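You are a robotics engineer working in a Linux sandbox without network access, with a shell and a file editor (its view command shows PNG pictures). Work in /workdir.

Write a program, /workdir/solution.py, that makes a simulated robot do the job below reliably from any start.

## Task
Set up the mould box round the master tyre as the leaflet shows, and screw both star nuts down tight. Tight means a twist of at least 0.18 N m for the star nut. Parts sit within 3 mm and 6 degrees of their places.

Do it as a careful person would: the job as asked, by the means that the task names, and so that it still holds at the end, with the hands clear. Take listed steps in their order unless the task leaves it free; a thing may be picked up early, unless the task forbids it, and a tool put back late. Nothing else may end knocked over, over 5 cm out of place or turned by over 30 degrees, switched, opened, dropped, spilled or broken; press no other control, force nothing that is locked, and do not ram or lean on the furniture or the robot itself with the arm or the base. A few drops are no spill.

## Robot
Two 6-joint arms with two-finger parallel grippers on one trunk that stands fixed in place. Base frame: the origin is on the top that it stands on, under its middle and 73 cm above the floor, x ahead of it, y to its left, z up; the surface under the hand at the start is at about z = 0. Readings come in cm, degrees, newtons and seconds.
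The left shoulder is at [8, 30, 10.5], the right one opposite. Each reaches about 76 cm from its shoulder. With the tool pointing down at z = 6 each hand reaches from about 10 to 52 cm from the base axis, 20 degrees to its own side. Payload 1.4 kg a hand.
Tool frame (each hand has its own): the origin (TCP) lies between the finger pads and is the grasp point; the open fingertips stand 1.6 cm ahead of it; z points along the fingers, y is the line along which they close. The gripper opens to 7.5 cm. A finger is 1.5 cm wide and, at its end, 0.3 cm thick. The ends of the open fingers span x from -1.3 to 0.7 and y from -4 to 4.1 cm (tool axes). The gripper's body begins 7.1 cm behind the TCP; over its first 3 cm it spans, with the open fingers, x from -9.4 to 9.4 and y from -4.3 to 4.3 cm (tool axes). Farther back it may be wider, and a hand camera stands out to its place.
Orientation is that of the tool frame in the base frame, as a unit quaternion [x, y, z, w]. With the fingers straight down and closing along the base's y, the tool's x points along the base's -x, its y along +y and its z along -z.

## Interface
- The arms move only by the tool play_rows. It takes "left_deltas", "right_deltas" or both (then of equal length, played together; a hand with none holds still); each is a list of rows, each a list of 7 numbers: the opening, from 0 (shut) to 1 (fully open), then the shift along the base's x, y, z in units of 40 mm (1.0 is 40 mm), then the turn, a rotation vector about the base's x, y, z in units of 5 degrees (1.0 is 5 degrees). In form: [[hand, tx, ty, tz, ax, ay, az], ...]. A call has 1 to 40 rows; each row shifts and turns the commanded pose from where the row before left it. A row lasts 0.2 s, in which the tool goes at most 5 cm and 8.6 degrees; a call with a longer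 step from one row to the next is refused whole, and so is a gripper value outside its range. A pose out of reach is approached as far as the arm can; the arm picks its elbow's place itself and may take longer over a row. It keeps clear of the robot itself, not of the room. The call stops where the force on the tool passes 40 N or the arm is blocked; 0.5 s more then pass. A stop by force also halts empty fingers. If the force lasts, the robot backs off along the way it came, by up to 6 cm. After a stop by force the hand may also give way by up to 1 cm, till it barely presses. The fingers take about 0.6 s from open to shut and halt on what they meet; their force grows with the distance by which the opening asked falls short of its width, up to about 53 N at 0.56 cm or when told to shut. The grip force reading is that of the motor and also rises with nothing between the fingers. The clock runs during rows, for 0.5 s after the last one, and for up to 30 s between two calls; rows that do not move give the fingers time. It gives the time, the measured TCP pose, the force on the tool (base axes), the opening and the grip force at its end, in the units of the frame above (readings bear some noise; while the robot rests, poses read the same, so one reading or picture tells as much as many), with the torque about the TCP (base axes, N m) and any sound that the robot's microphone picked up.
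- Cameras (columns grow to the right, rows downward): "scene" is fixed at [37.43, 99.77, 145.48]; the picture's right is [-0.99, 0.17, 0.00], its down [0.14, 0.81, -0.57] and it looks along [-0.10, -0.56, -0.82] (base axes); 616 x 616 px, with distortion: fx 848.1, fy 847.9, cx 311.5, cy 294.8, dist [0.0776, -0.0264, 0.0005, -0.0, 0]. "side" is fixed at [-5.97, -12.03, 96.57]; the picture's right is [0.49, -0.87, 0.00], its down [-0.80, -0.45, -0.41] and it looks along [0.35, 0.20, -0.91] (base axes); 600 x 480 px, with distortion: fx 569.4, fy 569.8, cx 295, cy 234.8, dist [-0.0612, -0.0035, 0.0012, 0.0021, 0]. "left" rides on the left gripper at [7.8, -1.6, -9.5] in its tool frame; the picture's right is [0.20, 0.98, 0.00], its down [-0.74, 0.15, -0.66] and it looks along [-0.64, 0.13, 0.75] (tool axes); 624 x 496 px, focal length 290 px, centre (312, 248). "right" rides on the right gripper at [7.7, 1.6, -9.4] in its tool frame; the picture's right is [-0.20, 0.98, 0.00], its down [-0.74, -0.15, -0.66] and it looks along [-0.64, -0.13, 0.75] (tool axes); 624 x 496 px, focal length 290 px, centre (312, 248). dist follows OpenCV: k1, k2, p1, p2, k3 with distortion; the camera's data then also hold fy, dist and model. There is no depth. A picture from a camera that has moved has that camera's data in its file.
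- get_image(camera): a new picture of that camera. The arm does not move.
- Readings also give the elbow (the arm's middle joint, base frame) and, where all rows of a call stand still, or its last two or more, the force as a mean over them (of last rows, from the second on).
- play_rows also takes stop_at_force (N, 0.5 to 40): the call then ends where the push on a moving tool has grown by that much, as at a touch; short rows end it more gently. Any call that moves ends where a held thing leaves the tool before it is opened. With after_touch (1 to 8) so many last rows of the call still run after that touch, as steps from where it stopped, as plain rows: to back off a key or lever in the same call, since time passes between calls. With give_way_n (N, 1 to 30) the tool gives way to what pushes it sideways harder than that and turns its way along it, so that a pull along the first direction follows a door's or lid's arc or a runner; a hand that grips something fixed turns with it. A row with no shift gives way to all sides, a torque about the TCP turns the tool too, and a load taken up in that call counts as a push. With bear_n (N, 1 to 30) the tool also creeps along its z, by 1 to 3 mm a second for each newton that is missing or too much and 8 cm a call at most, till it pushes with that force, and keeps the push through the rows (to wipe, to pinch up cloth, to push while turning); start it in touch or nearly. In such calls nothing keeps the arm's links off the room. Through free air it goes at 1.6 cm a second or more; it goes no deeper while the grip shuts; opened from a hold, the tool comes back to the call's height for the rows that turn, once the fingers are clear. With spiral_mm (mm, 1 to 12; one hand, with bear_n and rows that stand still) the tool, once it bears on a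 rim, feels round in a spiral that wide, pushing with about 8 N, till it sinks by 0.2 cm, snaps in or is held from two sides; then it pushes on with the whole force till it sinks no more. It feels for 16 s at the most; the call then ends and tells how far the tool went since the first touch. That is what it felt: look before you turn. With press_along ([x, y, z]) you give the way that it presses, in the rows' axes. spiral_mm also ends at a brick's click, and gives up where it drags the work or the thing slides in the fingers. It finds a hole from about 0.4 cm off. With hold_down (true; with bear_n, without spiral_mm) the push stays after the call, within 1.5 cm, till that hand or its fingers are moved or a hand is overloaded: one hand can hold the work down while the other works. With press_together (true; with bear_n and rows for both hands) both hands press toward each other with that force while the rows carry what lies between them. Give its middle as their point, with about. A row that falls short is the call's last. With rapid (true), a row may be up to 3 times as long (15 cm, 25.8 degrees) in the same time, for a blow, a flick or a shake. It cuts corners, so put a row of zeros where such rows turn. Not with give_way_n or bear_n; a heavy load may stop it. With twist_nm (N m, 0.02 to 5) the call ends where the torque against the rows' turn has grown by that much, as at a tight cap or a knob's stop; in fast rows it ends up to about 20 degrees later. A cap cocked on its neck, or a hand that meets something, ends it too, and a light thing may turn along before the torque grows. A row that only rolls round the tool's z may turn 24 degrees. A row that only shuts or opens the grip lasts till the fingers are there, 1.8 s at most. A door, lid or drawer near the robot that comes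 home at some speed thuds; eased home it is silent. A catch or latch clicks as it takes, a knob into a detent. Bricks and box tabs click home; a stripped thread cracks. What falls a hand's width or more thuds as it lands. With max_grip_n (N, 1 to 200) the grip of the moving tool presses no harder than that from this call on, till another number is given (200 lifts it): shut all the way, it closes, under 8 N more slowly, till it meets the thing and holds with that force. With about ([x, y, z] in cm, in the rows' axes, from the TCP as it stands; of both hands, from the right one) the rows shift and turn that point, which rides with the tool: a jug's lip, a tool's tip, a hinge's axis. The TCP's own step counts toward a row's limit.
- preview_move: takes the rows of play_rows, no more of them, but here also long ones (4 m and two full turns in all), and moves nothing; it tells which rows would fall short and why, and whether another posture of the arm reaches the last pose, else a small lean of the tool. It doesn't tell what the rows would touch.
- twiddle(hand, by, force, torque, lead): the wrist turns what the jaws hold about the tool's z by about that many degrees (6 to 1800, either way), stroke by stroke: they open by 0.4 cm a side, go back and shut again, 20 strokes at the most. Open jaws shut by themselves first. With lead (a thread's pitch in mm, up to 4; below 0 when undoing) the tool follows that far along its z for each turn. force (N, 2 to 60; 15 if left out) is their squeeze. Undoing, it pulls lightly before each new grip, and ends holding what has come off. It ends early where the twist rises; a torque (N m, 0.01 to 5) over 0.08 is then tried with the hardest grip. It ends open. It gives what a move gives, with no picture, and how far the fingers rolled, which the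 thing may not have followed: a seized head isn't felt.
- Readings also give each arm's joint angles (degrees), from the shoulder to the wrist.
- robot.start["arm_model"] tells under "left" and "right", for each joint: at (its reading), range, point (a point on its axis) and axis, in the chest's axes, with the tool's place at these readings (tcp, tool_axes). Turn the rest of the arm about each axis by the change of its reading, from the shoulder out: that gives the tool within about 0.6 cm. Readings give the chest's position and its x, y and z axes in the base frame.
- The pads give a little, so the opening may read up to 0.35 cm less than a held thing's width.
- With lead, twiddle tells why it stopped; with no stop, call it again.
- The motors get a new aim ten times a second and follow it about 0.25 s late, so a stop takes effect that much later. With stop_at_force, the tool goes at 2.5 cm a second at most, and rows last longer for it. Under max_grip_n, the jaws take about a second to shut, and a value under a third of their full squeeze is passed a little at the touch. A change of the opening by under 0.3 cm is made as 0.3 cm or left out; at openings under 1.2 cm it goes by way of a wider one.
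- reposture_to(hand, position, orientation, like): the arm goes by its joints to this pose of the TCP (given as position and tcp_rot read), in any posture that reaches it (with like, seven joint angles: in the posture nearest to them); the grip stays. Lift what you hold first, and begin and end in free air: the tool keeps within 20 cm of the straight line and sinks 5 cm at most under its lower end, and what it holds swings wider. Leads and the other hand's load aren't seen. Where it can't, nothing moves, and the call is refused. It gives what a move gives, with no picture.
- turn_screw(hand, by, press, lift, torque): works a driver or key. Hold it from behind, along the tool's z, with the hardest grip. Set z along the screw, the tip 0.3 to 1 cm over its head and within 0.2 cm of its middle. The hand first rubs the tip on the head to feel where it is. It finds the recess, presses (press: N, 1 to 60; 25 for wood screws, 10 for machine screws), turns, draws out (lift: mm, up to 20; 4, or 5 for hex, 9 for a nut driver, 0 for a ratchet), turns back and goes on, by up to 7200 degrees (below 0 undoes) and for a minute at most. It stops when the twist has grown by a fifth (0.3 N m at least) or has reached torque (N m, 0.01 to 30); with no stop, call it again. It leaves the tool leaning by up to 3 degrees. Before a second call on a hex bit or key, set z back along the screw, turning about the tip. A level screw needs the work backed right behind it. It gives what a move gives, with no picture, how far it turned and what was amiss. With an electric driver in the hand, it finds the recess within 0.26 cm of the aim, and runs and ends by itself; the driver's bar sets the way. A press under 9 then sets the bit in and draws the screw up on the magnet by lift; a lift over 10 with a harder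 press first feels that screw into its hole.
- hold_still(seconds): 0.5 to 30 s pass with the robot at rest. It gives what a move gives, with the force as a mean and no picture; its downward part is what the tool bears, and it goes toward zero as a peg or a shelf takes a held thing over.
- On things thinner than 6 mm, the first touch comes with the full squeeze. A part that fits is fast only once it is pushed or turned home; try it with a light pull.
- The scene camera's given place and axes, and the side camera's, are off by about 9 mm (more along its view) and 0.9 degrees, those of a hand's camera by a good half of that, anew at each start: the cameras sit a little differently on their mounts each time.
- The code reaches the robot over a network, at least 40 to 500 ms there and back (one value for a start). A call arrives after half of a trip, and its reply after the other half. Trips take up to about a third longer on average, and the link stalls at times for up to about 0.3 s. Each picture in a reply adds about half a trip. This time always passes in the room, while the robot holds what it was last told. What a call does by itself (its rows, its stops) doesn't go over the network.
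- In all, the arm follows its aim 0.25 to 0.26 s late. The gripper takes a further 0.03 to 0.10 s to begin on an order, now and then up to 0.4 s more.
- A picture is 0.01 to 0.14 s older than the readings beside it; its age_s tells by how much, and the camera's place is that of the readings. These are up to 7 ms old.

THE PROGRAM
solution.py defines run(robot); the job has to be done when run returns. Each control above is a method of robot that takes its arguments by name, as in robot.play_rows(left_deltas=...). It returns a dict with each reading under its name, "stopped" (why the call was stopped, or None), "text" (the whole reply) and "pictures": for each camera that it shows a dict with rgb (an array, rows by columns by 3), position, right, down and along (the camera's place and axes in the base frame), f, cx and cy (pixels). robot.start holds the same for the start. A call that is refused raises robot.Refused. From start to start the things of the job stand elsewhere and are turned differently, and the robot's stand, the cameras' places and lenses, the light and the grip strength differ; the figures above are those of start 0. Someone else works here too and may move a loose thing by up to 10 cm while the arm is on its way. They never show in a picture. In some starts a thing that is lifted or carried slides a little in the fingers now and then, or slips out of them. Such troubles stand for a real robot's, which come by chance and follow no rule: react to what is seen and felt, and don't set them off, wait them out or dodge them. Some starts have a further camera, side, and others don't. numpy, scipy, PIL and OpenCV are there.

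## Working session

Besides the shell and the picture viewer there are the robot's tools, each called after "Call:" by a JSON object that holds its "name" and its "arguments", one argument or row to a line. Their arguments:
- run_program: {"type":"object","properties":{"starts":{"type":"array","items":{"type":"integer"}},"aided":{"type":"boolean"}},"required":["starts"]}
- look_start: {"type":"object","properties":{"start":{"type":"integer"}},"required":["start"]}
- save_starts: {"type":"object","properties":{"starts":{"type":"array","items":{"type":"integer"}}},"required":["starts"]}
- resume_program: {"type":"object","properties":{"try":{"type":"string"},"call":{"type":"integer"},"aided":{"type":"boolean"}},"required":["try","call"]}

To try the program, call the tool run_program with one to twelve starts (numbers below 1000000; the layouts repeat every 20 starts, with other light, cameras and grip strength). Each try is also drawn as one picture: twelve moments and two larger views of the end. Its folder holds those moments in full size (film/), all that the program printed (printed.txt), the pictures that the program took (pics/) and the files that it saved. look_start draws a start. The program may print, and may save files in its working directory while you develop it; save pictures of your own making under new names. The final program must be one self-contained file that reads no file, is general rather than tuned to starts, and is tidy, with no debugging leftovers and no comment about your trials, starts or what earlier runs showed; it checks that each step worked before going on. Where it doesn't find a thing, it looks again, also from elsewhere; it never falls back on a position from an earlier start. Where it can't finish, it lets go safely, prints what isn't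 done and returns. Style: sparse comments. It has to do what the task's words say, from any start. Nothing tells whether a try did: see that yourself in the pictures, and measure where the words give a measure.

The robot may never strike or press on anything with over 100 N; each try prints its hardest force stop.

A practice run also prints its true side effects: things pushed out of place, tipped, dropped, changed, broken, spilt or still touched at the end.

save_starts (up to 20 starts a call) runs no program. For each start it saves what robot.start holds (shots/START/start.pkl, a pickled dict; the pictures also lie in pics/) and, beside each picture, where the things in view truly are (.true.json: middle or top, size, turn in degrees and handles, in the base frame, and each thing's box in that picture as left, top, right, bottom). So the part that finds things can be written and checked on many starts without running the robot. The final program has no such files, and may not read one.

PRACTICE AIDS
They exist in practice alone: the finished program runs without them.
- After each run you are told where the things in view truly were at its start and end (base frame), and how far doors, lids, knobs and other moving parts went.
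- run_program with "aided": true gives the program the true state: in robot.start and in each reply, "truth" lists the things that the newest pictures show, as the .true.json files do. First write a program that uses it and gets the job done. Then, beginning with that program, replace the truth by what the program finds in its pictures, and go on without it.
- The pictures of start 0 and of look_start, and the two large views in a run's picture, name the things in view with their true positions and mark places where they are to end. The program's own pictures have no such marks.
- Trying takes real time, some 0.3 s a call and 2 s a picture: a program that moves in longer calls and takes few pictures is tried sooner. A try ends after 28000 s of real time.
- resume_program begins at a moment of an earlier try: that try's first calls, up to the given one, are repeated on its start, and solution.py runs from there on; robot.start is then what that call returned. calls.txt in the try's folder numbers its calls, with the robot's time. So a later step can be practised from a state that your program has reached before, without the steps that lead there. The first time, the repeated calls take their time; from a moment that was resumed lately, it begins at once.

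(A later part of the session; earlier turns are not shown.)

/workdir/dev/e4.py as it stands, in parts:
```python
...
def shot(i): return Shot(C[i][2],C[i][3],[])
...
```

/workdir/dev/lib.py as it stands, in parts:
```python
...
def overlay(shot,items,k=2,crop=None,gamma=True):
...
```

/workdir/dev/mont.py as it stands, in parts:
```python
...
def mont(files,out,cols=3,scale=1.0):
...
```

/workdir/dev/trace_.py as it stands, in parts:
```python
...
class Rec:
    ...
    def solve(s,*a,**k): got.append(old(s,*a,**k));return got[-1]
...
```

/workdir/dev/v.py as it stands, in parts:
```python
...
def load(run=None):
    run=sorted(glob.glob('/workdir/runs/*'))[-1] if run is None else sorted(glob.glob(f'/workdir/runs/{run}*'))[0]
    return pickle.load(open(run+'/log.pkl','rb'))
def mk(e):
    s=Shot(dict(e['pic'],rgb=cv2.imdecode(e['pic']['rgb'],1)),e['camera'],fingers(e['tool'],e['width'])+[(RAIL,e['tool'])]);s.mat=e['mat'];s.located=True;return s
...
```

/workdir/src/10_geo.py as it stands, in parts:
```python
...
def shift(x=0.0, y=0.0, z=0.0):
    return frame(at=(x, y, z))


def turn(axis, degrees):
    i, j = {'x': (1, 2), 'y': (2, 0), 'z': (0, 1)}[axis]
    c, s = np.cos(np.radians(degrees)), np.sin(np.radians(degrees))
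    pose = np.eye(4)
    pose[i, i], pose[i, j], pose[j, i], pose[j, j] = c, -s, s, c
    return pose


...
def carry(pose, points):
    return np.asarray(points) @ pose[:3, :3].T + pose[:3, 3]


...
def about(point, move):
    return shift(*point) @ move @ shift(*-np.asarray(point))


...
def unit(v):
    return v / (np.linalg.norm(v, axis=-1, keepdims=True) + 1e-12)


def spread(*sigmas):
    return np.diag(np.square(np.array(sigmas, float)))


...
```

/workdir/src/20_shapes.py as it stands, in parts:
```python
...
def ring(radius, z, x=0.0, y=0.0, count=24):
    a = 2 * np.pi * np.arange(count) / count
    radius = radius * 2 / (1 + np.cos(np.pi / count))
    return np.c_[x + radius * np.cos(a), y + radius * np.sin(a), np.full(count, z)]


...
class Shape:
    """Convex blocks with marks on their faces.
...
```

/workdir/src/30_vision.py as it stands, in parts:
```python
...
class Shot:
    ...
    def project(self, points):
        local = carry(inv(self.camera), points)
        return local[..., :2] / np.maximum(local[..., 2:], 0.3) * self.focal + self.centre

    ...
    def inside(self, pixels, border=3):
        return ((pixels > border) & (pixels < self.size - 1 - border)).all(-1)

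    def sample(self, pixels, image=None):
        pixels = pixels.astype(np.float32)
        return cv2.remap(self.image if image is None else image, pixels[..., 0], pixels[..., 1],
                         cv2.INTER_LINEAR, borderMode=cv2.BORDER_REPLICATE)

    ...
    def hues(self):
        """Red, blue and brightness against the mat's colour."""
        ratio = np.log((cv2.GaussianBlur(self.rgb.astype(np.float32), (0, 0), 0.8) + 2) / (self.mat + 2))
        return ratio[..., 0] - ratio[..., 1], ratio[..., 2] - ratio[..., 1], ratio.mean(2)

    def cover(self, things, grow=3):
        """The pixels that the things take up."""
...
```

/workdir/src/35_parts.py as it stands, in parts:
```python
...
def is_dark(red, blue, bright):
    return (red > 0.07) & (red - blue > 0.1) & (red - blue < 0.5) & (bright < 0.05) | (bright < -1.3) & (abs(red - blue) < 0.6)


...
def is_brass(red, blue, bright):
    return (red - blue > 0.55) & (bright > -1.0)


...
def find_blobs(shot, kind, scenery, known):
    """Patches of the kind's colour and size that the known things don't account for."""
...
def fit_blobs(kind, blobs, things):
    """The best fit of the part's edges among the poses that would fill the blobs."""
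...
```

```bash
cd /workdir; cat dev/trace_.py dev/exp.py dev/exp2.py dev/lib.py dev/v.py dev/rep.py dev/n2.py dev/n3.py
```

```text
import lib
from lib import *
import re,time,traceback,functools
T0=time.time()
class Rec:
    def __init__(s,r): s.r=r;s.start=r.start;s.Refused=r.Refused;s.n=0;s.t=0;s.log=[];s.truth=r.start.get('truth')
    def yaws(s,arm):
        if not s.truth: return ''
        return [(t['name'][:8],t['yaw'],t['centre'][2]) for t in s.truth if 'nut' in t['name'] or 'plate' in t['name']]
    def __getattr__(s,k):
        f=getattr(s.r,k)
        def g(**a):
            r=f(**a);s.n+=1;s.truth=r.get('truth',s.truth);s.t=r.get('time_s',s.t)
            s.log.append((k,a,{x:y for x,y in r.items() if x not in('pictures','truth')}))
            x=' | '.join(l for l in r['text'].split('\n') if not l.startswith(('left','right','chest','time_s','truth','head')))
            x=re.sub(r'hardest press of base.*?stops so far: \d+','',x)
            if k!='get_image' and x.strip(): print('   >>',s.n,x.replace('; the commanded pose is now the measured one','')[:200])
            return r
        return g
G=dict(shots=[],depth=0,fits=[])
def f2(v): return '('+' '.join('%.2f'%x for x in v)+')'
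def ps(p): 
    if p is None: return 'None'
    return f2(p[:3,3])+' yaw%.0f tilt%.1f'%(np.degrees(np.arctan2(p[1,0],p[0,0])),np.degrees(np.arccos(np.clip(p[2,2],-1,1))))
def true(name,near):
    tr=G['rec'].truth
    if not tr: return ''
    if 'c' not in G:
        b=[t for t in tr if 'project board' in t['name']]
        if not b: return ''
        G['c']=np.array(b[0]['centre'])*(1,1,0)
    t=[t for t in tr if name.split()[0] in t['name']]
    if not t: return 'TRUE?'
    t=min(t,key=lambda t:np.linalg.norm(np.array(t['centre'])-G['c']-near))
    return 'TRUE '+f2(np.array(t['centre'])-G['c']-((0,0,1.25*np.cos(np.radians(t['tilt']))) if name=='bar' else 0))+' yaw%.0f tilt%d'%(t['yaw'],t['tilt'])
def say(*a): print('%4d %4.0fs'%(G['rec'].n,G['rec'].t),' '*G['depth'],*a)
def wrap(owner,name,before=None,after=None):
    f=getattr(owner,name)
    def g(*a,**k):
        if before: say(name,before(*a,**k));G['depth']+=1
        t=time.time()
        try: r=f(*a,**k)
        finally:
            if before: G['depth']-=1
        if after:
            x=after(r,*a,**k)
            if x is not None: say(name+':',x,'[%.1fs]'%(time.time()-t) if time.time()-t>4 else '')
        return r
    setattr(owner,name,g)
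def fs(f): return 'sh%.2f n%d'%(f.share,f.found)
def on_look(sh,job,a):
    f=sh.fit
    G['shots'].append(dict(pic=dict(rgb=cv2.imencode('.jpg',sh.rgb,[1,97])[1],f=sh.focal,cx=312,cy=248),camera=sh.camera,tool=a.tool,width=a.width,side=a.side,mat=sh.mat,leaflet=job.leaflet[0][1],n=G['rec'].n,
        parts=[(p.kind.name,p.pose if p.in_hand is None else a.tool@p.in_hand) for p in job.parts if p.pose is not None],truth=G['rec'].truth));sh.no=len(G['shots'])-1
    if not sh.located or sh.vague>.6 or f.strain>20: return '#%d %s %s v%.2f %s st%.0f'%(sh.no,a.name,sh.located,sh.vague,fs(f),f.strain)
def restate(job,a=None):
    G['shots'][-1]['parts']=[(p.kind.name,p.pose if p.in_hand is None else a.tool@p.in_hand) for p in job.parts if p.pose is not None]
_refit=lib.refit
def refit2(shape,guesses,pivot,doubts,shots,things):
    old=Fit.solve;got=[]
    def solve(s,*a,**k): got.append(old(s,*a,**k));return got[-1]
    Fit.solve=solve
    try: r=_refit(shape,guesses,pivot,doubts,shots,things)
    finally: Fit.solve=old
    G['last']='#%s %s %s'%(','.join(str(s.no) for s in shots),'/'.join(fs(f) for f in got),'LOOSE' if r is not got[0] else '')+f2(r.step);G['fit']=r
    if len(shots)>1 and G.get('insp'): say('  ',[k.name for k in(TYRES,LONGS,SHORTS,BARS,NUTS) if k.shape is shape][0],G['last'].split('(')[0],ps(r.pose),true([k.name for k in(TYRES,LONGS,SHORTS,BARS,NUTS) if k.shape is shape][0],r.pose[:3,3]))
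    return r
lib.refit=refit2
wrap(Bench,'look',None,on_look)
wrap(Bench,'calibrate',lambda j:'')
wrap(Bench,'find_leaflet',None,lambda r,j,s:ps(j.leaflet[0][1])+' n=%d '%len(j.leaflet)+true('leaflet',np.zeros(3)))
wrap(Bench,'find',lambda j,p:p.kind.name)
wrap(lib,'fit_blobs',None,lambda f,k,b,t:'%s #%d,%d %s %s %s'%(k.name,b[0].shot.no,b[-1].shot.no,fs(f),ps(f.pose),true(k.name,f.pose[:3,3])))
wrap(Bench,'identify',None,lambda r,j,p,b:None if p.pose is not None else 'REJECT %s #%d %s'%(p.kind.name,b.shot.no,f2(b.where)))
wrap(Bench,'locate',None,lambda r,j,p,s:(restate(j),'%s %s %s %s'%(r,G['last'],ps(p.pose),true(p.kind.name,p.pose[:3,3])))[1])
wrap(Bench,'check_hold',None,lambda r,j,a:(restate(j,a),'%s %s %s'%(G['last'],ps(a.tool@a.load.in_hand),true(a.load.kind.name,a.tool[:3,3])))[1])
wrap(Planner,'first_move',None,lambda m,pl,*a:'%s %s w%.1f lean%.0f/%.0f -> %s checks%d'%(pl.part.kind.name,m.arm.name,m.grasp.width,*[np.degrees(np.arccos(np.clip(-(p@m.grasp.pose)[2,2],-1,1)))*np.sign(-(p@m.grasp.pose)[2,0]) for p in(m.start,m.end)],ps(m.end),len(pl.checked)))
wrap(Bench,'post_watcher',None,lambda r,j,h,g:'NONE' if h.other.parked else f2((h.other.tool@h.other.eye)[:3,3]-g[:3,3]))
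wrap(Bench,'follow_plate',None,lambda r,j,s:None if r is None else 'MOVED '+f2(offset(j.plate))+true('base plate',np.zeros(3)))
import io
NAMES={id(v):k for k,v in vars(lib).items() if isinstance(v,(Shape,Kind)) or k=='STILL'}
class Pk(pickle.Pickler):
    def persistent_id(s,o): return 'robot' if isinstance(o,Rec) else NAMES.get(id(o))
class Un(pickle.Unpickler):
    def persistent_load(s,k): return G['rec'] if k=='robot' else getattr(lib,k)
def checkpoint(job):
    b=io.BytesIO();Pk(b).dump(job);G.setdefault('ck',{})[G['rec'].n]=b.getvalue()
def restore(run,n):
    D=pickle.load(open(glob.glob(f'/workdir/runs/{run}*')[0]+'/log.pkl','rb'));G['c']=D['c'];G['rec'].n=n
    job=Un(io.BytesIO(D['ck'][n])).load()
    for a in job.arms: a.note(G['rec'].start);a.aim=a.reading
    job.resumed=True
    return job
_ns=Job.next_step
def ns(job):
    if 'resumed' not in vars(job): checkpoint(job)
    return _ns(job)
Job.next_step=ns
wrap(Job,'take',lambda j,p,m:p.kind.name)
wrap(Job,'place',lambda j,m:m.arm.load.kind.name)
wrap(Job,'push',None,lambda h,j,a,pose,d,g:None if h<d else 'stop at %.2f (want %.2f) err %s'%(h,d,f2(offset(inv(pose)@a.tool@a.load.in_hand))))
wrap(Job,'inspect',lambda j:G.update(insp=1) or '',lambda r,j:G.update(insp=0))
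wrap(Job,'straighten',lambda j,s:ps(s.pose))
wrap(Job,'plan_strokes',None,lambda r,j,s:'%s lean%.0f %d..%d'%(r[0].name,np.degrees(np.arccos(np.clip(-r[1].pose[2,2],-1,1))),r[2][0],r[2][-1]))
wrap(Job,'screw',lambda j,s,*t:ps(s.pose)+str(t))
wrap(Job,'measure_nut',None,lambda r,j,a,s:(restate(j),'#%d %.2f %.0f %s'%(len(G['shots'])-1,*r,true('nut',s.pose[:3,3])))[1])
def traced(robot,body=None):
    sys.stdout=open('log.txt','w',buffering=1)
    G['rec']=Rec(robot)
    try: (body or lib.run)(G['rec'])
    except Exception: traceback.print_exc(file=sys.stdout)
    finally:
        say('END real %.0fs'%(time.time()-T0))
        pickle.dump(dict(shots=G['shots'],log=G['rec'].log,c=G.get('c'),ck=G.get('ck')),open('log.pkl','wb'))
from trace_ import *
class Exp(Job):
    def measure_nut(self, arm, seat):
        part = seat.part
        for _ in range(2):
            fit = Fit(NUT, part.pose, part.pose, spread(0.15, 0.15, 0.03, 0.3, 0.3, 15), [self.look(arm)], self.around(part))
            if fit.solve(600).share > 0.4:
                angle = np.degrees(np.arctan2(fit.pose[1, 0], fit.pose[0, 0]))
                part.pose = shift(*fit.pose[:2, 3], part.pose[2,3]) @ turn('z', angle)
                say('nut',fs(fit),ps(fit.pose),true('nut',part.pose[:3,3]))
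                return angle
        raise Trouble('the nut on the stud was not seen')
    def turn_to(self, seat, total, fine, limit, press=0.4):
        arm, grasp, angles = self.plan_strokes(seat)
        part, opening = seat.part, grasp.width + 1.8
        name='A' if seat.pose[1,3]>0 else 'B'
        def tool_at(angle, rise=0.0): return shift(*part.pose[:3, 3] + rise * UP) @ turn('z', angle) @ grasp.pose
        def roll(first, last, step, rise=0.0): return [arm.reading_for(tool_at(angle, rise)) for angle in np.linspace(first, last, int(abs(last - first) / step) + 2)]
        def at(first,last): return first + (offset(inv(tool_at((first + last) / 2)) @ arm.tool)[3:] @ grasp.pose[2, :3] + (last - first) / 2)
        if not hasattr(seat,'turned'): seat.turned=0;part.pose[2,3]=8.88
        arm.opening, here = opening, angles[0] - 30
        self.go(arm, tool_at(here, 2.5))
        self.measure_nut(arm, seat)
        arm.close_in(tool_at(here), within=0.2, stride=0.6)
        done=False
        while not done and seat.turned<total-5:
            angle = self.measure_nut(arm, seat)
            first = angles[0] - (angles[0] - angle) % 60
            arm.follow(roll(here, first, 8))
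            arm.close_in(tool_at(first), within=0.1)
            arm.set_opening(0, max_grip_n=HARD_GRIP if seat.turned>fine-200 else GRIP)
            last = max(angles[-1], first - 200, first-(total-seat.turned))
            mid = float(np.clip(first-(fine-seat.turned),last,first))
            if mid<first-1: arm.play(roll(first, mid, 8, -0.1), twist_nm=0.5)
            if mid>last+1:
                for pose in roll(mid, last, 3, -press):
                    stopped = arm.play([pose], twist_nm=0.8)
                    print('step',name,'%.0f lag %.1f tz %.2f Fz %.1f'%(seat.turned+first-at(first,last),offset(inv(arm.reading) @ arm.aim)[5], arm.torque[2], arm.force[2]), [x[1] for x in self.robot.yaws(arm)], stopped or '')
                    if arm.torque[2]>limit or stopped: done=True;break
            here=at(first,last);seat.turned+=first-here
            part.pose = shift(z=PITCH * (here - first) / 360) @ part.pose @ turn('z', here - first)
            print('stroke',name,round(seat.turned),arm.torque)
            arm.slide(arm.tool, free=False)
            arm.set_opening(opening)
        self.withdraw(arm, opening)
    def until_nuts(self):
        for _ in range(60):
            self.leaning=[] if self.seats[-3].part else self.leaning
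            if all(s.part for st in self.stages for s in st): return
            if not self.attempt(self.next_step()):
                for arm in self.arms: self.attempt(self.get_clear, arm)
def body(robot):
    n=int(os.getcwd().split('start')[-1]);j=Exp(robot)
    j.until_nuts();A,B=j.stages[-1]
    if not(A.part and B.part): return
    v={5:1,6:2,7:3,8:4,10:1,11:2,12:3,13:4}[n]
    if v in(1,4): A,B=B,A
    j.turn_to(A,1700 if v<3 else 1000,3000,.5)
    j.turn_to(B,2500,2040,1.0 if v<3 else .7,1.4);j.turn_to(A,2500,2080,.7,1.4);j.turn_to(B,2500,0,1.1,1.4)
from trace_ import *
def body(robot):
    j=Job(robot);j.calibrate();true('nut',np.zeros(3))
    seen={}
    def note():
        true('nut',np.zeros(3))
        for t in robot.truth:
            for k in('nut','tyre','bar'):
                if k in t['name']:
                    p=np.array(t['centre'])-G['c']
                    if all(np.linalg.norm(p-q)>1.5 for q,_ in seen.setdefault(k,[])): seen[k].append((p,t['tilt']))
    note();far=[]
    for x,y in LOOKOUTS[:2]+LOOKOUTS[4:6]:
        s=j.observe((x,y,MAT_TOP),16,far);far+=[s] if s else [];note()
    j.find_leaflet([s for s in far if s.located])
    sets=[]
    for p,tilt in seen['nut']:
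        sh=[]
        for _ in range(4):
            s=j.observe((p[0],p[1],1.6),6.6,sh)
            if s: sh.append(s)
        sets.append((p,tilt,[s.no for s in far],[s.no for s in sh]))
    pickle.dump(sets,open('sets.pkl','wb'))
import glob,sys,os,pickle
_src=''.join(open(f).read() for f in sorted(glob.glob('/workdir/src/*.py')))
_name=f'/workdir/tmp/_all_{os.getpid()%7}.py'
open(_name,'w').write(_src)
exec(compile(_src,_name,'exec'))
np.set_printoptions(precision=2,suppress=True,linewidth=200)
sys.path.insert(0,'/workdir/dev')
from mont import mont
def overlay(shot,items,k=2,crop=None,gamma=True):
    a=shot.rgb[:,:,::-1].astype(float)
    if gamma: a=np.clip((a/np.median(a[:248]))**0.8*125,0,255)
    im=cv2.resize(a.astype(np.uint8),None,fx=k,fy=k,interpolation=cv2.INTER_CUBIC)
    for n,(shape,pose) in enumerate(items):
        e=shot.edges(shape,pose,[x for i,x in enumerate(items) if i!=n and x[0] is not GROUND])
        if not len(e): continue
        for p,kd in zip((shot.project(carry(pose,e[:,:3]))+0.5)*k-0.5,e[:,9]):
            cv2.circle(im,(int(round(p[0])),int(round(p[1]))),0 if k<3 else 1,[(0,255,255),(0,0,255),(255,255,255)][int(kd)],-1)
    if crop is not None:
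        c=np.clip(shot.project(np.array(crop[0],float)),crop[1],shot.size-crop[1]).astype(int)
        im=im[(c[1]-crop[1])*k:(c[1]+crop[1])*k,(c[0]-crop[1])*k:(c[0]+crop[1])*k]
    return im
from lib import *
KIND={k.name:k for k in(TYRES,LONGS,SHORTS,BARS,NUTS)}
def load(run=None):
    run=sorted(glob.glob('/workdir/runs/*'))[-1] if run is None else sorted(glob.glob(f'/workdir/runs/{run}*'))[0]
    return pickle.load(open(run+'/log.pkl','rb'))
def mk(e):
    s=Shot(dict(e['pic'],rgb=cv2.imdecode(e['pic']['rgb'],1)),e['camera'],fingers(e['tool'],e['width'])+[(RAIL,e['tool'])]);s.mat=e['mat'];s.located=True;return s
def items(e): return [(BOARD,np.eye(4)),(LEAFLET,e['leaflet'])]+[(KIND[k].shape,p) for k,p in e['parts']]
if __name__=='__main__':
    D=load(sys.argv[1] if sys.argv[1]!='-' else None);n=len(sys.argv)-2
    mont([overlay(mk(D['shots'][int(i)]),items(D['shots'][int(i)]),2)[:680] for i in sys.argv[2:]],'/workdir/tmp/m.png',1 if n==1 else 2 if n<5 else 3,1 if n==1 else 0.62 if n<5 else .45)
import glob
def rep(old,new,count=1):
    hits=[f for f in sorted(glob.glob('/workdir/src/*.py')) if old in open(f).read()]
    assert len(hits)==1,(len(hits),old)
    s=open(hits[0]).read()
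    assert count==0 or s.count(old)==count,(s.count(old),old)
    open(hits[0],'w').write(s.replace(old,new))
def between(a,b,new):
    hits=[f for f in sorted(glob.glob('/workdir/src/*.py')) if a in open(f).read()]
    assert len(hits)==1,(len(hits),a)
    s=open(hits[0]).read();assert s.count(a)==1,a
    i=s.index(a);j=len(s) if b is None else s.index(b,i+1)
    open(hits[0],'w').write(s[:i]+new+s[j:])
from v import *
import re,time
def cases(kind='nut'):
    out=[]
    for f in sorted(glob.glob('/workdir/runs/*/log.txt')):
        ls=[l for l in open(f) if f'fit_blobs: {kind}' in l and 'TRUE (' in l]
        if not ls or not os.path.exists(f[:-3]+'pkl'): continue
        D=pickle.load(open(f[:-3]+'pkl','rb'))
        for l in ls:
            a,b=map(int,re.search(r'#(\d+),(\d+)',l).groups());m=re.search(r'TRUE \((.*?)\) yaw(\S+) tilt(\d+)',l)
            if 'leaflet' in D['shots'][a]: out.append((f.split('/')[-2],a,b,np.array(m[1].split(),float),int(m[3]),D['shots'][a],D['shots'][b]))
    return out
if __name__=='__main__':
    C=cases();pickle.dump(C,open('/workdir/tmp/nuts.pkl','wb'));print(len(C),sorted({c[0][4:] for c in C}))
from v import *
C=pickle.load(open('/workdir/tmp/nuts.pkl','rb'))
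def blobs(c,kind=NUTS):
    r=[]
    for e in c[5:7]:
        s=mk(e);known=[(KIND[k].shape,p) for k,p in e['parts']]
        b=find_blobs(s,kind,[(LEAFLET,e['leaflet']),(SUPPLIES,STILL)],known)
        r.append(min(b,key=lambda b:np.linalg.norm(b.where-c[3])))
    return r,[(BOARD,STILL)]+known
def ps(p): return str(p[:3,3])+' tilt%.0f'%np.degrees(np.arccos(np.clip(p[2,2],-1,1)))
if __name__=='__main__':
  for c in C:
    if (c[0],c[2]) in(('025_start11',11),('025_start6',15)):
        b,things=blobs(c);print(c[:5],[(x.where,x.weight) for x in b])
        shots=[x.shot for x in b[::-1]]
        for level in(True,False):
          for rest in NUTS.rests:
            for pose in guess_poses(NUTS,b,rest,level):
                pose=levelled(NUTS,pose) if level else pose
                f=Fit(NUT,pose,shift(*pose[:3,3]),spread(*((.25,.25,.1,.5,.5,12) if level else (.3,.3,.3,7,7,12))),shots,things).solve(300)
                print(level,ps(pose),'->',ps(f.pose),'%.2f %d'%(f.share,f.found),hub_is_wrong(f.pose,shots[0]))
```

```bash
cd /workdir/dev; cat > n4.py <<'EOF'
from v import *
def build():
    out=[]
    for r in sorted(glob.glob('/workdir/runs/026_*')):
        D=pickle.load(open(r+'/log.pkl','rb'))
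        if not os.path.exists(r+'/sets.pkl'): print('none',r);continue
        for p,tilt,far,close in pickle.load(open(r+'/sets.pkl','rb')):
            out.append((r.split('_')[-1],p,tilt,[D['shots'][i] for i in far],[D['shots'][i] for i in close]))
    pickle.dump(out,open('/workdir/tmp/nuts2.pkl','wb'))
if not os.path.exists('/workdir/tmp/nuts2.pkl'): build()
S=pickle.load(open('/workdir/tmp/nuts2.pkl','rb'))
def crop(s,p,r=45,k=3):
    return overlay(s,[],k,(p,r))
if __name__=='__main__':
    for i,c in enumerate(S): print(i,c[0],c[1],c[2],len(c[3]),len(c[4]))
    ims=[]
    for c in S[:10]:
        for e in (c[4]+c[4])[:4]: ims.append(crop(mk(e),c[1],40,2))
    mont(ims,'/workdir/tmp/m.png',8,1)
    ims=[]
    for c in S[10:]:
        for e in (c[4]+c[4])[:4]: ims.append(crop(mk(e),c[1],40,2))
    mont(ims,'/workdir/tmp/m2.png',8,1)
EOF
python n4.py
```

```text
0 start11 [ 13.4 -29.1   1.7] 0 4 4
1 start11 [  8.3 -36.9   1.7] 0 4 4
2 start14 [-11.7 -34.2   1.7] 0 4 4
3 start14 [ 16.9 -30.5   1. ] 16 4 4
4 start15 [ -6.7 -36.3   1.7] 0 4 4
5 start15 [ -6.  -12.6   1.7] 0 4 4
6 start17 [ 20.3 -24.    0.8] 180 4 4
7 start17 [-10.2 -29.5   1.7] 0 4 4
8 start19 [  3.1 -37.7   1.7] 0 4 4
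9 start19 [ 16.9 -30.8   1. ] 16 4 4
10 start26 [ 11.2 -39.7   1.2] 90 4 4
11 start26 [-11.4 -39.7   0.8] 0 4 4
12 start31 [ 13.4 -29.1   1.7] 0 4 4
13 start31 [  8.3 -36.9   1.7] 0 4 4
14 start34 [-11.7 -34.2   1.7] 0 4 4
15 start34 [ 16.9 -30.5   1. ] 16 4 4
16 start37 [ 20.3 -24.    0.8] 180 4 4
17 start37 [-10.2 -29.5   1.7] 0 4 4
18 start6 [ 11.2 -39.7   1.2] 90 4 4
19 start6 [-11.4 -39.7   0.8] 0 4 4
```

View /workdir/tmp/m.png

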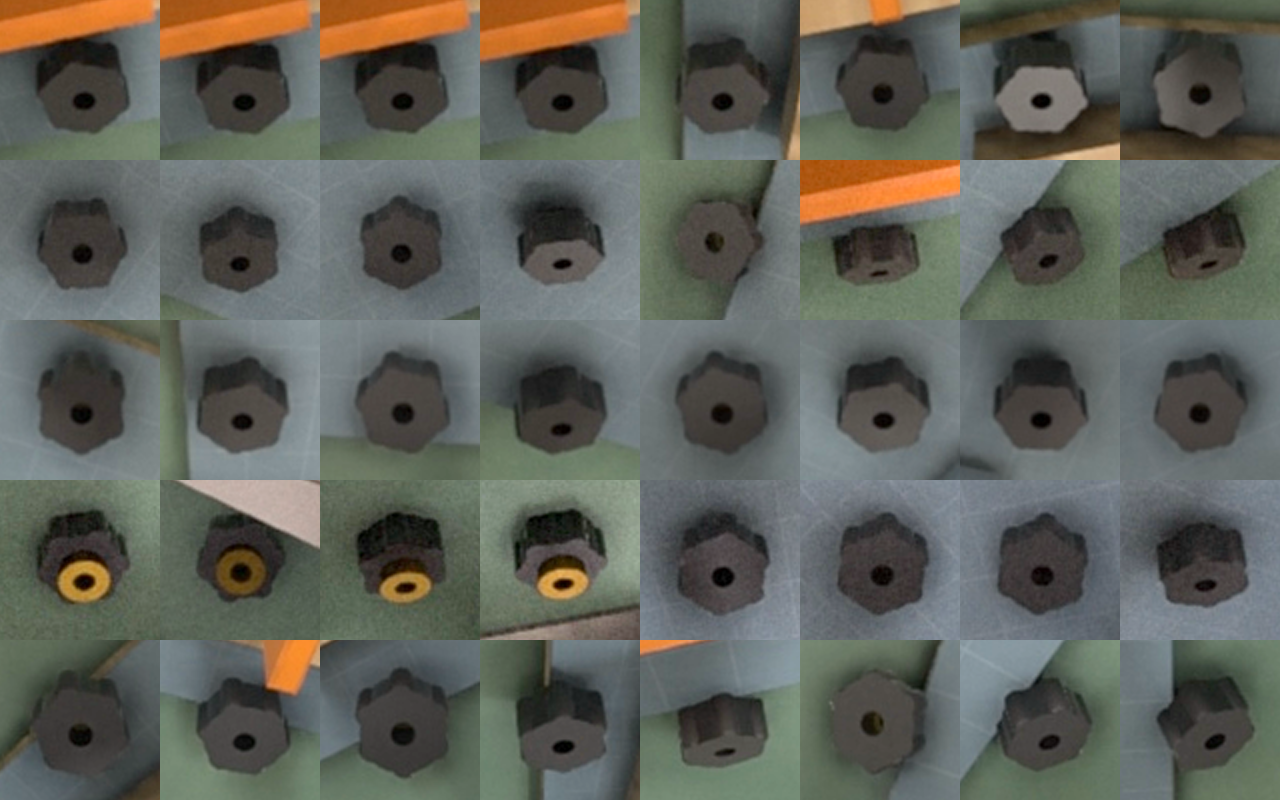

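View /workdir/tmp/m2.png

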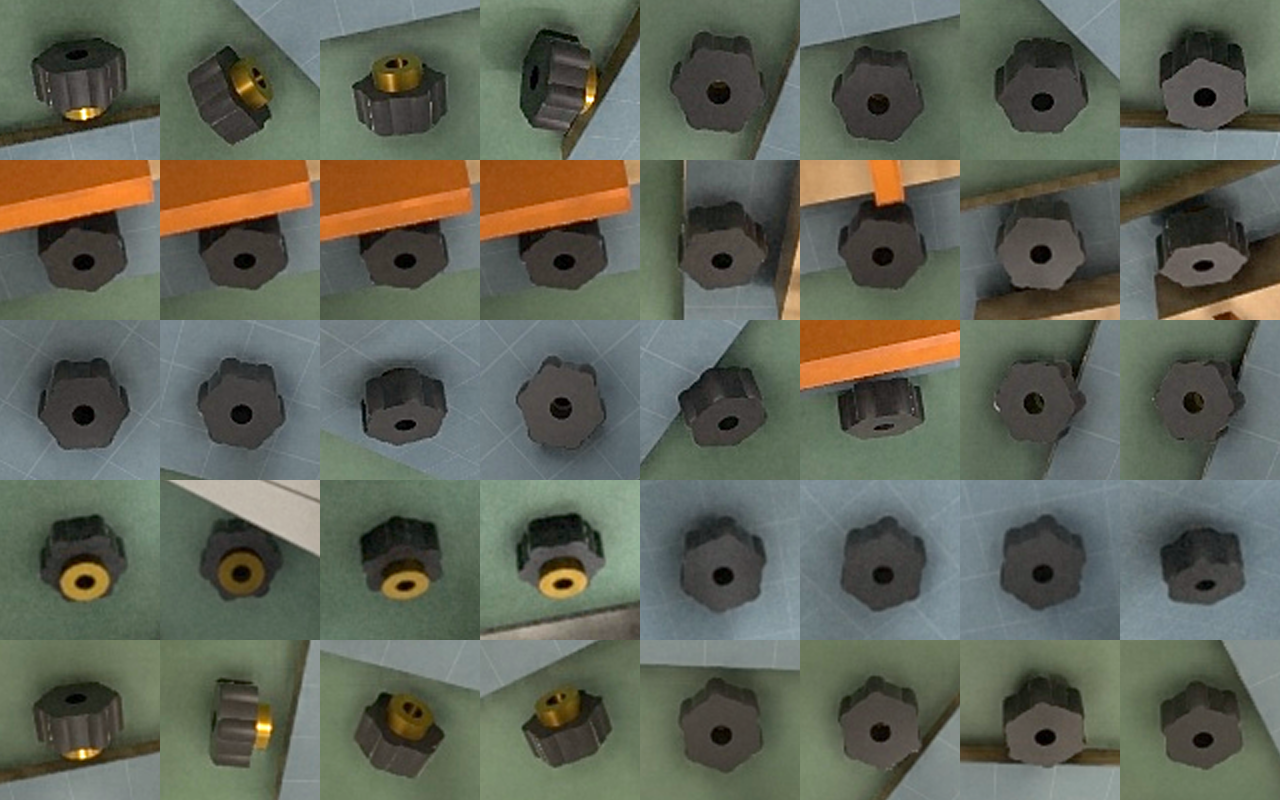

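```bash
cd /workdir/dev; cat > n5.py <<'EOF'
from n4 import *
import time,lib
def known(e): return [(KIND[k].shape,p) for k,p in e['parts']]
def blob(e,p):
    s=mk(e)
    if s.mat is None: return None
    b=find_blobs(s,NUTS,[(LEAFLET,e['leaflet']),(SUPPLIES,STILL)],known(e))
    b=[x for x in b if np.linalg.norm(x.where[:2]-p[:2])<3]
    return min(b,key=lambda b:np.linalg.norm(b.where-p)) if b else None
def tilt(p): return np.degrees(np.arccos(np.clip(p[2,2],-1,1)))
def cases():
    for i,c in enumerate(S):
        far=[b for b in (blob(e,c[1]) for e in c[3]) if b]
        for j,e in enumerate(c[4]):
            b=blob(e,c[1])
            if not far or not b: print(i,j,'no blob',len(far));continue
            yield i,j,c,[far[j%len(far)],b],[(BOARD,STILL)]+known(e)
if __name__=='__main__':
    bad=0;t=time.time();n=0
    for i,j,c,b,things in cases():
        if i%2!=int(sys.argv[1]): continue
        f=fit_blobs(NUTS,b,things);n+=1
        e=abs(tilt(f.pose)-c[2]);bad+=e>8
        print(i,j,'%.2f %d'%(f.share,f.found),f.pose[:3,3]-c[1],'%.0f/%d'%(tilt(f.pose),c[2]),'BAD'*int(e>8),'%.2f'%getattr(f,'like',0))
    print('bad',bad,n,(time.time()-t)/n)
EOF
export OMP_NUM_THREADS=1; (python n5.py 0 > ../tmp/o0.txt & python n5.py 1 > ../tmp/o1.txt; wait); paste ../tmp/o0.txt ../tmp/o1.txt | column -t -s$'\t' | cut -c1-150
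```

```text
bash: column: command not found
```

```bash
cd /workdir/dev; paste ../tmp/o0.txt ../tmp/o1.txt | cut -c1-150
```

```text
0 0 0.91 179 [ 0.04  0.01 -0.02] 0/0  0.00	1 0 0.68 162 [ 0.06  0.   -0.05] 0/0  0.00
0 1 0.84 187 [ 0.05  0.   -0.02] 0/0  0.00	1 1 0.88 195 [ 0.03  0.   -0.01] 0/0  0.00
0 2 0.92 178 [ 0.07 -0.   -0.05] 0/0  0.00	1 2 0.39 125 [ 0.07 -0.02 -0.02] 0/0  0.00
0 3 0.88 187 [ 0.04 -0.   -0.02] 0/0  0.00	1 3 0.59 144 [ 0.06  0.   -0.04] 0/0  0.00
2 0 0.90 196 [0.01 0.01 0.01] 0/0  0.00	3 0 0.67 164 [-0.02 -0.04 -0.02] 18/16  0.00
2 1 0.87 190 [-0.07 -0.06  0.16] 0/0  0.00	3 1 0.58 102 [-0.01 -0.18  0.19] 51/16 BAD 0.00
2 2 0.92 200 [ 0.02  0.   -0.01] 0/0  0.00	3 2 0.97 200 [ 0.03 -0.03 -0.06] 18/16  0.00
2 3 0.85 195 [ 0.03 -0.01 -0.01] 0/0  0.00	3 3 0.77 161 [ 0.21 -0.07  0.34] 158/16 BAD 0.00
4 0 0.86 179 [ 0.03 -0.04  0.  ] 6/0  0.00	4 1 no blob 1
4 1 no blob 1	5 0 0.94 205 [0.02 0.01 0.01] 0/0  0.00
4 2 0.85 190 [ 0.03  0.01 -0.02] 0/0  0.00	5 1 0.91 177 [ 0.01  0.01 -0.01] 0/0  0.00
4 3 0.80 177 [-0.04 -0.07  0.09] 0/0  0.00	5 2 0.91 202 [ 0.01  0.03 -0.03] 0/0  0.00
6 0 no blob 0	5 3 0.86 175 [-0.    0.01 -0.05] 0/0  0.00
6 1 no blob 0	6 0 no blob 0
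6 2 no blob 0	6 1 no blob 0
6 3 no blob 0	6 2 no blob 0
8 0 0.67 166 [-0.08 -0.09  0.28] 2/0  0.00	6 3 no blob 0
8 1 0.87 192 [ 0.05 -0.02  0.  ] 0/0  0.00	7 0 0.86 186 [0.02 0.01 0.01] 0/0  0.00
8 2 0.62 130 [ 0.01 -0.07 -0.27] 6/0  0.00	7 1 0.92 204 [0.02 0.01 0.  ] 0/0  0.00
8 3 0.88 192 [ 0.06 -0.01 -0.04] 0/0  0.00	7 2 0.96 205 [0.02 0.01 0.01] 0/0  0.00
10 0 0.85 188 [ 0.03 -0.01 -0.01] 90/90  0.00	7 3 0.90 194 [ 0.03  0.01 -0.  ] 0/0  0.00
10 1 0.78 168 [-0.07 -0.65  0.33] 90/90  0.00	9 0 0.67 155 [-0.38 -0.04  0.36] 18/16  0.00
10 2 0.63 155 [-0.11 -0.27  0.01] 90/90  0.00	9 1 0.51 92 [ 0.01 -0.06 -0.2 ] 0/16 BAD 0.00
10 3 0.85 198 [ 0.07 -0.01  0.01] 90/90  0.00	9 2 0.59 126 [ 0.08 -0.07 -0.19] 17/16  0.00
12 0 0.97 170 [ 0.04  0.   -0.  ] 0/0  0.00	9 3 0.87 179 [ 0.02  0.02 -0.05] 17/16  0.00
12 1 0.94 185 [ 0.04  0.01 -0.01] 0/0  0.00	11 0 0.73 171 [-0.03 -0.07  0.03] 0/0  0.00
12 2 0.95 163 [ 0.04  0.   -0.  ] 0/0  0.00	11 1 0.67 162 [-0.09 -0.17  0.29] 0/0  0.00
12 3 0.94 184 [ 0.04  0.   -0.01] 0/0  0.00	11 2 0.75 180 [-0.01 -0.06  0.02] 0/0  0.00
14 0 0.95 199 [0.   0.02 0.02] 0/0  0.00	11 3 0.61 153 [-0.02 -0.06  0.01] 0/0  0.00
14 1 0.97 213 [ 0.02  0.01 -0.02] 0/0  0.00	13 0 0.39 97 [-1.1   0.08  0.89] 0/0  0.00
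14 2 0.96 206 [0.01 0.02 0.02] 0/0  0.00	13 1 0.90 196 [ 0.03 -0.    0.01] 0/0  0.00
14 3 0.92 200 [ 0.02  0.01 -0.02] 0/0  0.00	13 2 0.60 161 [ 0.04  0.01 -0.03] 0/0  0.00
16 0 no blob 0	13 3 0.47 146 [ 0.03 -0.03  0.01] 0/0  0.00
16 1 no blob 0	15 0 0.93 202 [ 0.04 -0.04 -0.06] 17/16  0.00
16 2 no blob 0	15 1 0.89 158 [ 0.16 -0.07  0.45] 163/16 BAD 0.00
16 3 no blob 0	15 2 0.78 188 [-0.   -0.03 -0.02] 17/16  0.00
18 0 0.83 180 [ 0.06  0.01 -0.  ] 90/90  0.00	15 3 0.71 162 [ 0.01 -0.06 -0.02] 17/16  0.00
18 1 0.92 169 [ 0.07 -0.02  0.04] 90/90  0.00	16 0 no blob 0
18 2 0.61 111 [-0.05 -0.65  0.09] 90/90  0.00	16 1 no blob 0
18 3 0.83 184 [ 0.03 -0.51 -0.  ] 90/90  0.00	16 2 no blob 0
bad 0 31 1.3959917791428105	16 3 no blob 0
	17 0 0.88 201 [0.02 0.01 0.  ] 0/0  0.00
	17 1 0.97 206 [ 0.02  0.01 -0.01] 0/0  0.00
	17 2 0.94 205 [0.02 0.01 0.  ] 0/0  0.00
	17 3 0.96 198 [0.02 0.01 0.  ] 0/0  0.00
	19 0 0.79 182 [-0.   -0.06  0.01] 0/0  0.00
	19 1 0.66 160 [-0.01 -0.06  0.02] 0/0  0.00
	19 2 0.62 155 [-0.03 -0.07  0.05] 0/0  0.00
	19 3 0.80 183 [-0.01 -0.05  0.01] 0/0  0.00
	bad 4 40 1.384305477142334
```

```bash
cd /workdir/dev; cat > n6.py <<'EOF'
from n5 import *
KNOB=Shape(solid=[rod(1.15,-.3,.8)]);HUB=Shape(solid=[rod(.71,-.8,-.3)])
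def cues(pose,shot):
    eye=carry(inv(pose),shot.camera[:3,3])
    knob,hub=(shot.cover([(s,pose)],0) for s in(KNOB,HUB))
    both=knob|hub
    hub=hub if eye[2]<-.3 else hub&~knob
    brass=(is_brass(*shot.hues)!=hub)[both].mean()
    end=np.sign(eye[2])*.8
    face,bore=(shot.sample(shot.project(carry(pose,ring(r,end,count=12)))[None],shot.hues[2]).mean() for r in(.52,.12))
    return brass,face-bore,abs(unit(eye-(0,0,end))[2])
if __name__=='__main__':
    for i,j,c,b,things in cases():
        if i%2!=int(sys.argv[1]): continue
        t=c[2];s=b[1].shot
        best=None
        for yaw in range(0,360 if 0<t<170 else 60,30):
          for spin in (0,30) if 0<t<170 else (0,):
            p=shift(*c[1])@turn('z',yaw)@turn('y',t)@turn('z',spin)
            f=Fit(NUT,p,shift(*c[1]),spread(.1,.1,.05,2,2,12),[s],things).solve(300)
            k=cues(f.pose,s);m=f.found*np.exp(-k[0]*3)*(1+np.clip(k[1],0,.5))
            if best is None or m>best[0]: best=m,f,k
        _,f,k=best
        print(i,j,'%.2f %d'%(f.share,f.found),f.pose[:3,3]-c[1],'%.0f/%d'%(tilt(f.pose),t),np.array(k),np.array(cues(f.pose@about((0,0,.25),DOWN),s)))
EOF
export OMP_NUM_THREADS=1; (python n6.py 0 > ../tmp/o0.txt & python n6.py 1 > ../tmp/o1.txt; wait); cat ../tmp/o0.txt ../tmp/o1.txt | grep -v blob | cut -c1-150
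```

```text
0 0 0.80 85 [ 0.03  0.01 -0.  ] 1/0 [0.   2.13 0.76] [ 0.37 -0.21  0.75]
0 1 0.81 87 [ 0.04  0.   -0.01] 0/0 [0.01 2.12 0.75] [ 0.38 -0.25  0.73]
0 2 0.86 85 [ 0.03  0.   -0.01] 0/0 [0.02 2.08 0.75] [ 0.38 -0.23  0.73]
0 3 0.89 82 [ 0.03  0.   -0.  ] 0/0 [0.02 2.22 0.75] [ 0.39 -0.27  0.73]
2 0 0.84 94 [ 0.03  0.02 -0.01] 0/0 [0.   1.87 0.9 ] [0.39 0.92 0.89]
2 1 0.92 100 [ 0.   -0.17  0.02] 0/0 [0.   1.83 0.73] [ 0.37 -0.21  0.72]
2 2 0.87 99 [ 0.01  0.01 -0.02] 1/0 [0.   1.61 0.89] [0.39 0.59 0.88]
2 3 0.77 93 [ 0.03 -0.02 -0.01] 0/0 [0.02 2.1  0.54] [0.33 0.01 0.52]
4 0 0.81 79 [ 0.01  0.   -0.02] 0/0 [0.   1.88 0.9 ] [0.39 0.96 0.9 ]
4 2 0.88 98 [ 0.03  0.01 -0.01] 0/0 [0.   1.74 0.9 ] [0.39 0.77 0.9 ]
4 3 0.86 95 [ 0.   -0.14  0.02] 0/0 [0.02 1.92 0.57] [0.34 0.02 0.55]
8 0 0.62 75 [ 0.03 -0.01 -0.  ] 0/0 [0.   1.79 0.91] [0.4  1.05 0.91]
8 1 0.91 95 [ 0.05 -0.01  0.01] 0/0 [0.   1.81 0.76] [ 0.37 -0.2   0.75]
8 2 0.88 93 [ 0.    0.01 -0.02] 1/0 [0.   1.61 0.91] [0.4  0.82 0.91]
8 3 0.85 94 [ 0.01 -0.02 -0.01] 0/0 [0.02 2.45 0.58] [ 0.33 -0.04  0.56]
10 0 0.79 101 [ 0.03 -0.01 -0.  ] 90/90 [0.02 1.35 0.35] [ 0.32 -0.02  0.32]
10 1 0.91 100 [ 0.13 -0.3   0.06] 90/90 [0.24 0.41 0.32] [ 0.12 -0.61  0.35]
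10 2 0.93 120 [-0.1  -0.25  0.03] 90/90 [0.17 0.63 0.37] [0.15 0.29 0.39]
10 3 0.77 94 [ 0.07 -0.    0.01] 90/90 [0.04 1.35 0.32] [ 0.31 -0.21  0.3 ]
12 0 0.91 84 [0.03 0.01 0.  ] 0/0 [0.1  2.12 0.73] [ 0.46 -0.32  0.72]
12 1 0.92 82 [0.02 0.01 0.  ] 0/0 [0.15 2.15 0.72] [ 0.52 -0.29  0.7 ]
12 2 0.89 77 [0.03 0.01 0.01] 0/0 [0.22 2.24 0.7 ] [ 0.58 -0.34  0.69]
12 3 0.90 81 [0.02 0.01 0.01] 0/0 [0.2  2.16 0.71] [ 0.56 -0.34  0.69]
14 0 0.90 96 [0.01 0.02 0.  ] 0/0 [0.   2.17 0.88] [0.4  0.84 0.87]
14 1 0.95 106 [0.01 0.02 0.  ] 0/0 [0.   1.84 0.87] [0.38 0.61 0.87]
14 2 0.92 101 [0.03 0.01 0.  ] 0/0 [0.04 2.08 0.5 ] [0.32 0.23 0.48]
14 3 0.86 93 [0.02 0.02 0.01] 0/0 [0.   1.62 0.97] [0.41 1.52 0.97]
18 0 0.73 98 [0.06 0.02 0.  ] 90/90 [0.03 1.55 0.39] [0.33 0.05 0.37]
18 1 0.92 71 [ 0.09 -0.01  0.02] 90/90 [0.08 0.46 0.11] [0.27 0.   0.08]
18 2 0.86 110 [ 0.06 -0.29  0.05] 90/90 [0.35 0.56 0.54] [ 0.02 -0.28  0.56]
18 3 0.79 85 [-0.01 -0.4   0.04] 88/90 [0.07 0.16 0.46] [0.27 0.46 0.44]
1 0 0.64 84 [ 0.02 -0.   -0.01] 0/0 [0.   2.18 0.77] [ 0.37 -0.19  0.75]
1 1 0.83 94 [ 0.03 -0.   -0.01] 0/0 [0.   1.65 0.9 ] [0.4  0.84 0.89]
1 2 0.33 58 [ 0.05 -0.01 -0.01] 1/0 [0.   2.89 0.74] [ 0.37 -0.3   0.73]
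1 3 0.42 55 [ 0.05 -0.01 -0.  ] 1/0 [0.  2.1 0.9] [0.4  0.94 0.89]
3 0 0.48 68 [ 0.01 -0.02 -0.  ] 16/16 [0.   1.29 0.95] [0.41 1.21 0.95]
3 1 0.84 100 [ 0.22 -0.2   0.09] 16/16 [0.1  0.84 0.29] [ 0.28 -0.02  0.26]
3 2 0.91 94 [ 0.02  0.01 -0.  ] 16/16 [0.01 1.59 0.6 ] [ 0.35 -0.12  0.58]
3 3 0.80 89 [ 0.01 -0.   -0.01] 16/16 [0.09 1.15 0.32] [ 0.29 -0.02  0.3 ]
5 0 0.90 102 [ 0.03  0.   -0.01] 1/0 [0.   1.9  0.91] [0.39 0.92 0.9 ]
5 1 0.86 96 [ 0.03  0.02 -0.01] 0/0 [0.   2.3  0.76] [ 0.37 -0.28  0.75]
5 2 0.83 94 [ 0.01  0.01 -0.02] 0/0 [0.   2.66 0.76] [ 0.37 -0.24  0.74]
5 3 0.87 102 [ 0.01  0.01 -0.01] 1/0 [0.   2.03 0.9 ] [0.39 0.87 0.89]
7 0 0.78 87 [ 0.02  0.02 -0.  ] 0/0 [0.   2.35 0.87] [0.39 0.7  0.87]
7 1 0.91 99 [ 0.02  0.01 -0.  ] 0/0 [0.   1.79 0.88] [0.4  0.69 0.88]
7 2 0.95 102 [ 0.02 -0.   -0.  ] 0/0 [0.   1.7  0.88] [0.39 0.67 0.87]
7 3 0.90 97 [ 0.03  0.02 -0.  ] 0/0 [0.03 1.51 0.51] [0.32 0.27 0.49]
9 0 0.85 93 [ 0.08 -0.04  0.02] 17/16 [0.08 1.06 0.33] [ 0.28 -0.07  0.31]
9 1 0.51 66 [0.01 0.06 0.01] 16/16 [0.   1.29 0.95] [0.42 1.31 0.95]
9 2 0.80 91 [ 0.01  0.05 -0.03] 16/16 [0.01 1.47 0.61] [ 0.35 -0.09  0.59]
9 3 0.80 86 [ 0.02  0.07 -0.02] 16/16 [0.03 1.9  0.54] [0.33 0.08 0.52]
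11 0 0.83 93 [-0.02 -0.07 -0.  ] 0/0 [0.   1.68 0.92] [0.39 1.23 0.91]
11 1 0.91 100 [-0.15 -0.27  0.04] 1/0 [0.   1.46 0.9 ] [0.4  0.82 0.9 ]
11 2 0.87 99 [-0.01 -0.05  0.02] 1/0 [0.   1.79 0.77] [ 0.37 -0.13  0.76]
11 3 0.57 72 [-0.02 -0.05 -0.  ] 0/0 [0.   2.5  0.79] [ 0.37 -0.08  0.78]
13 0 0.75 91 [ 0.01 -0.02 -0.01] 0/0 [0.   2.13 0.73] [ 0.37 -0.28  0.71]
13 1 0.90 99 [ 0.02 -0.02  0.  ] 0/0 [0.01 1.73 0.87] [0.39 0.6  0.86]
13 2 0.49 75 [0.03 0.   0.  ] 1/0 [0.   2.48 0.88] [0.39 0.8  0.87]
13 3 0.37 74 [ 0.03 -0.01 -0.  ] 0/0 [0.04 2.39 0.5 ] [ 0.32 -0.43  0.48]
15 0 0.81 90 [ 0.03 -0.04 -0.  ] 16/16 [0.01 1.55 0.61] [ 0.35 -0.1   0.59]
15 1 0.86 95 [-0.   -0.05  0.  ] 16/16 [0.04 0.89 0.27] [ 0.28 -0.01  0.25]
15 2 0.62 79 [-0.01 -0.06  0.  ] 16/16 [0.   1.49 0.93] [0.4  1.35 0.92]
15 3 0.59 78 [ 0.01 -0.09 -0.  ] 16/16 [0.   1.51 0.92] [0.4  1.29 0.92]
17 0 0.83 100 [ 0.02  0.02 -0.01] 0/0 [0.   2.25 0.87] [0.39 0.64 0.86]
17 1 0.95 100 [ 0.03  0.01 -0.01] 0/0 [0.   1.58 0.88] [0.39 0.59 0.87]
17 2 0.91 100 [ 0.02 -0.   -0.01] 0/0 [0.   1.73 0.88] [0.4  0.61 0.87]
17 3 0.90 94 [ 0.03  0.01 -0.  ] 0/0 [0.03 1.67 0.51] [0.32 0.26 0.49]
19 0 0.88 100 [ 0.01 -0.05  0.01] 0/0 [0.   1.79 0.9 ] [0.39 0.84 0.89]
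19 1 0.67 83 [ 0.   -0.05 -0.  ] 0/0 [0.   1.95 0.9 ] [0.39 0.99 0.9 ]
19 2 0.61 78 [-0.04 -0.03  0.  ] 0/0 [0.   2.58 0.76] [ 0.37 -0.25  0.75]
19 3 0.96 105 [-0.01 -0.06 -0.  ] 0/0 [0.   1.99 0.74] [ 0.36 -0.3   0.72]
```

```bash
cd /workdir/dev; cat > n7.py <<'EOF'
from n5 import *
ims=[]
for i in (6,16):
    c=S[i]
    for e in c[3]+c[4]:
        s=mk(e);px=s.project(c[1]);print(i,px,s.inside(px), s.mat)
        if s.inside(px):
            ims.append(crop(s,c[1],40,3))
            m=s.rgb.copy();m[is_dark(*s.hues)]=(255,0,0);m[is_brass(*s.hues)]=(0,255,255);m[s.cover([(LEAFLET,e['leaflet'])])]//=2
            s.rgb=m;ims.append(overlay(s,[],3,(c[1],40),False))
mont(ims,'/workdir/tmp/m.png',6,.85)
EOF
python n7.py
```

```text
6 [292.25 291.2 ] True [74. 81. 90.]
6 [326.23 209.75] True [77. 85. 95.]
6 [385.36 278.53] True [73. 81. 91.]
6 [401.75 217.84] True [74.  82.5 92. ]
6 [310.43 163.5 ] True [79. 84. 94.]
6 [310.18 170.11] True [65. 70. 78.]
6 [315.14 165.99] True [65. 70. 78.]
6 [311.01 159.07] True [ 87.  94. 102.]
16 [298.3 291.3] True [78. 92. 99.]
16 [329.48 210.34] True [72.  88.5 94. ]
16 [388.11 276.02] True [ 76.   90.5 100. ]
16 [403.74 217.68] True [74.5 88.  95. ]
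16 [314.69 171.98] True [ 82.5  97.5 102.5]
16 [319.1 174.4] True [70. 82. 87.]
16 [322.44 166.76] True [70. 82. 87.]
16 [321.18 161.09] True [ 81.  94. 100.]
```

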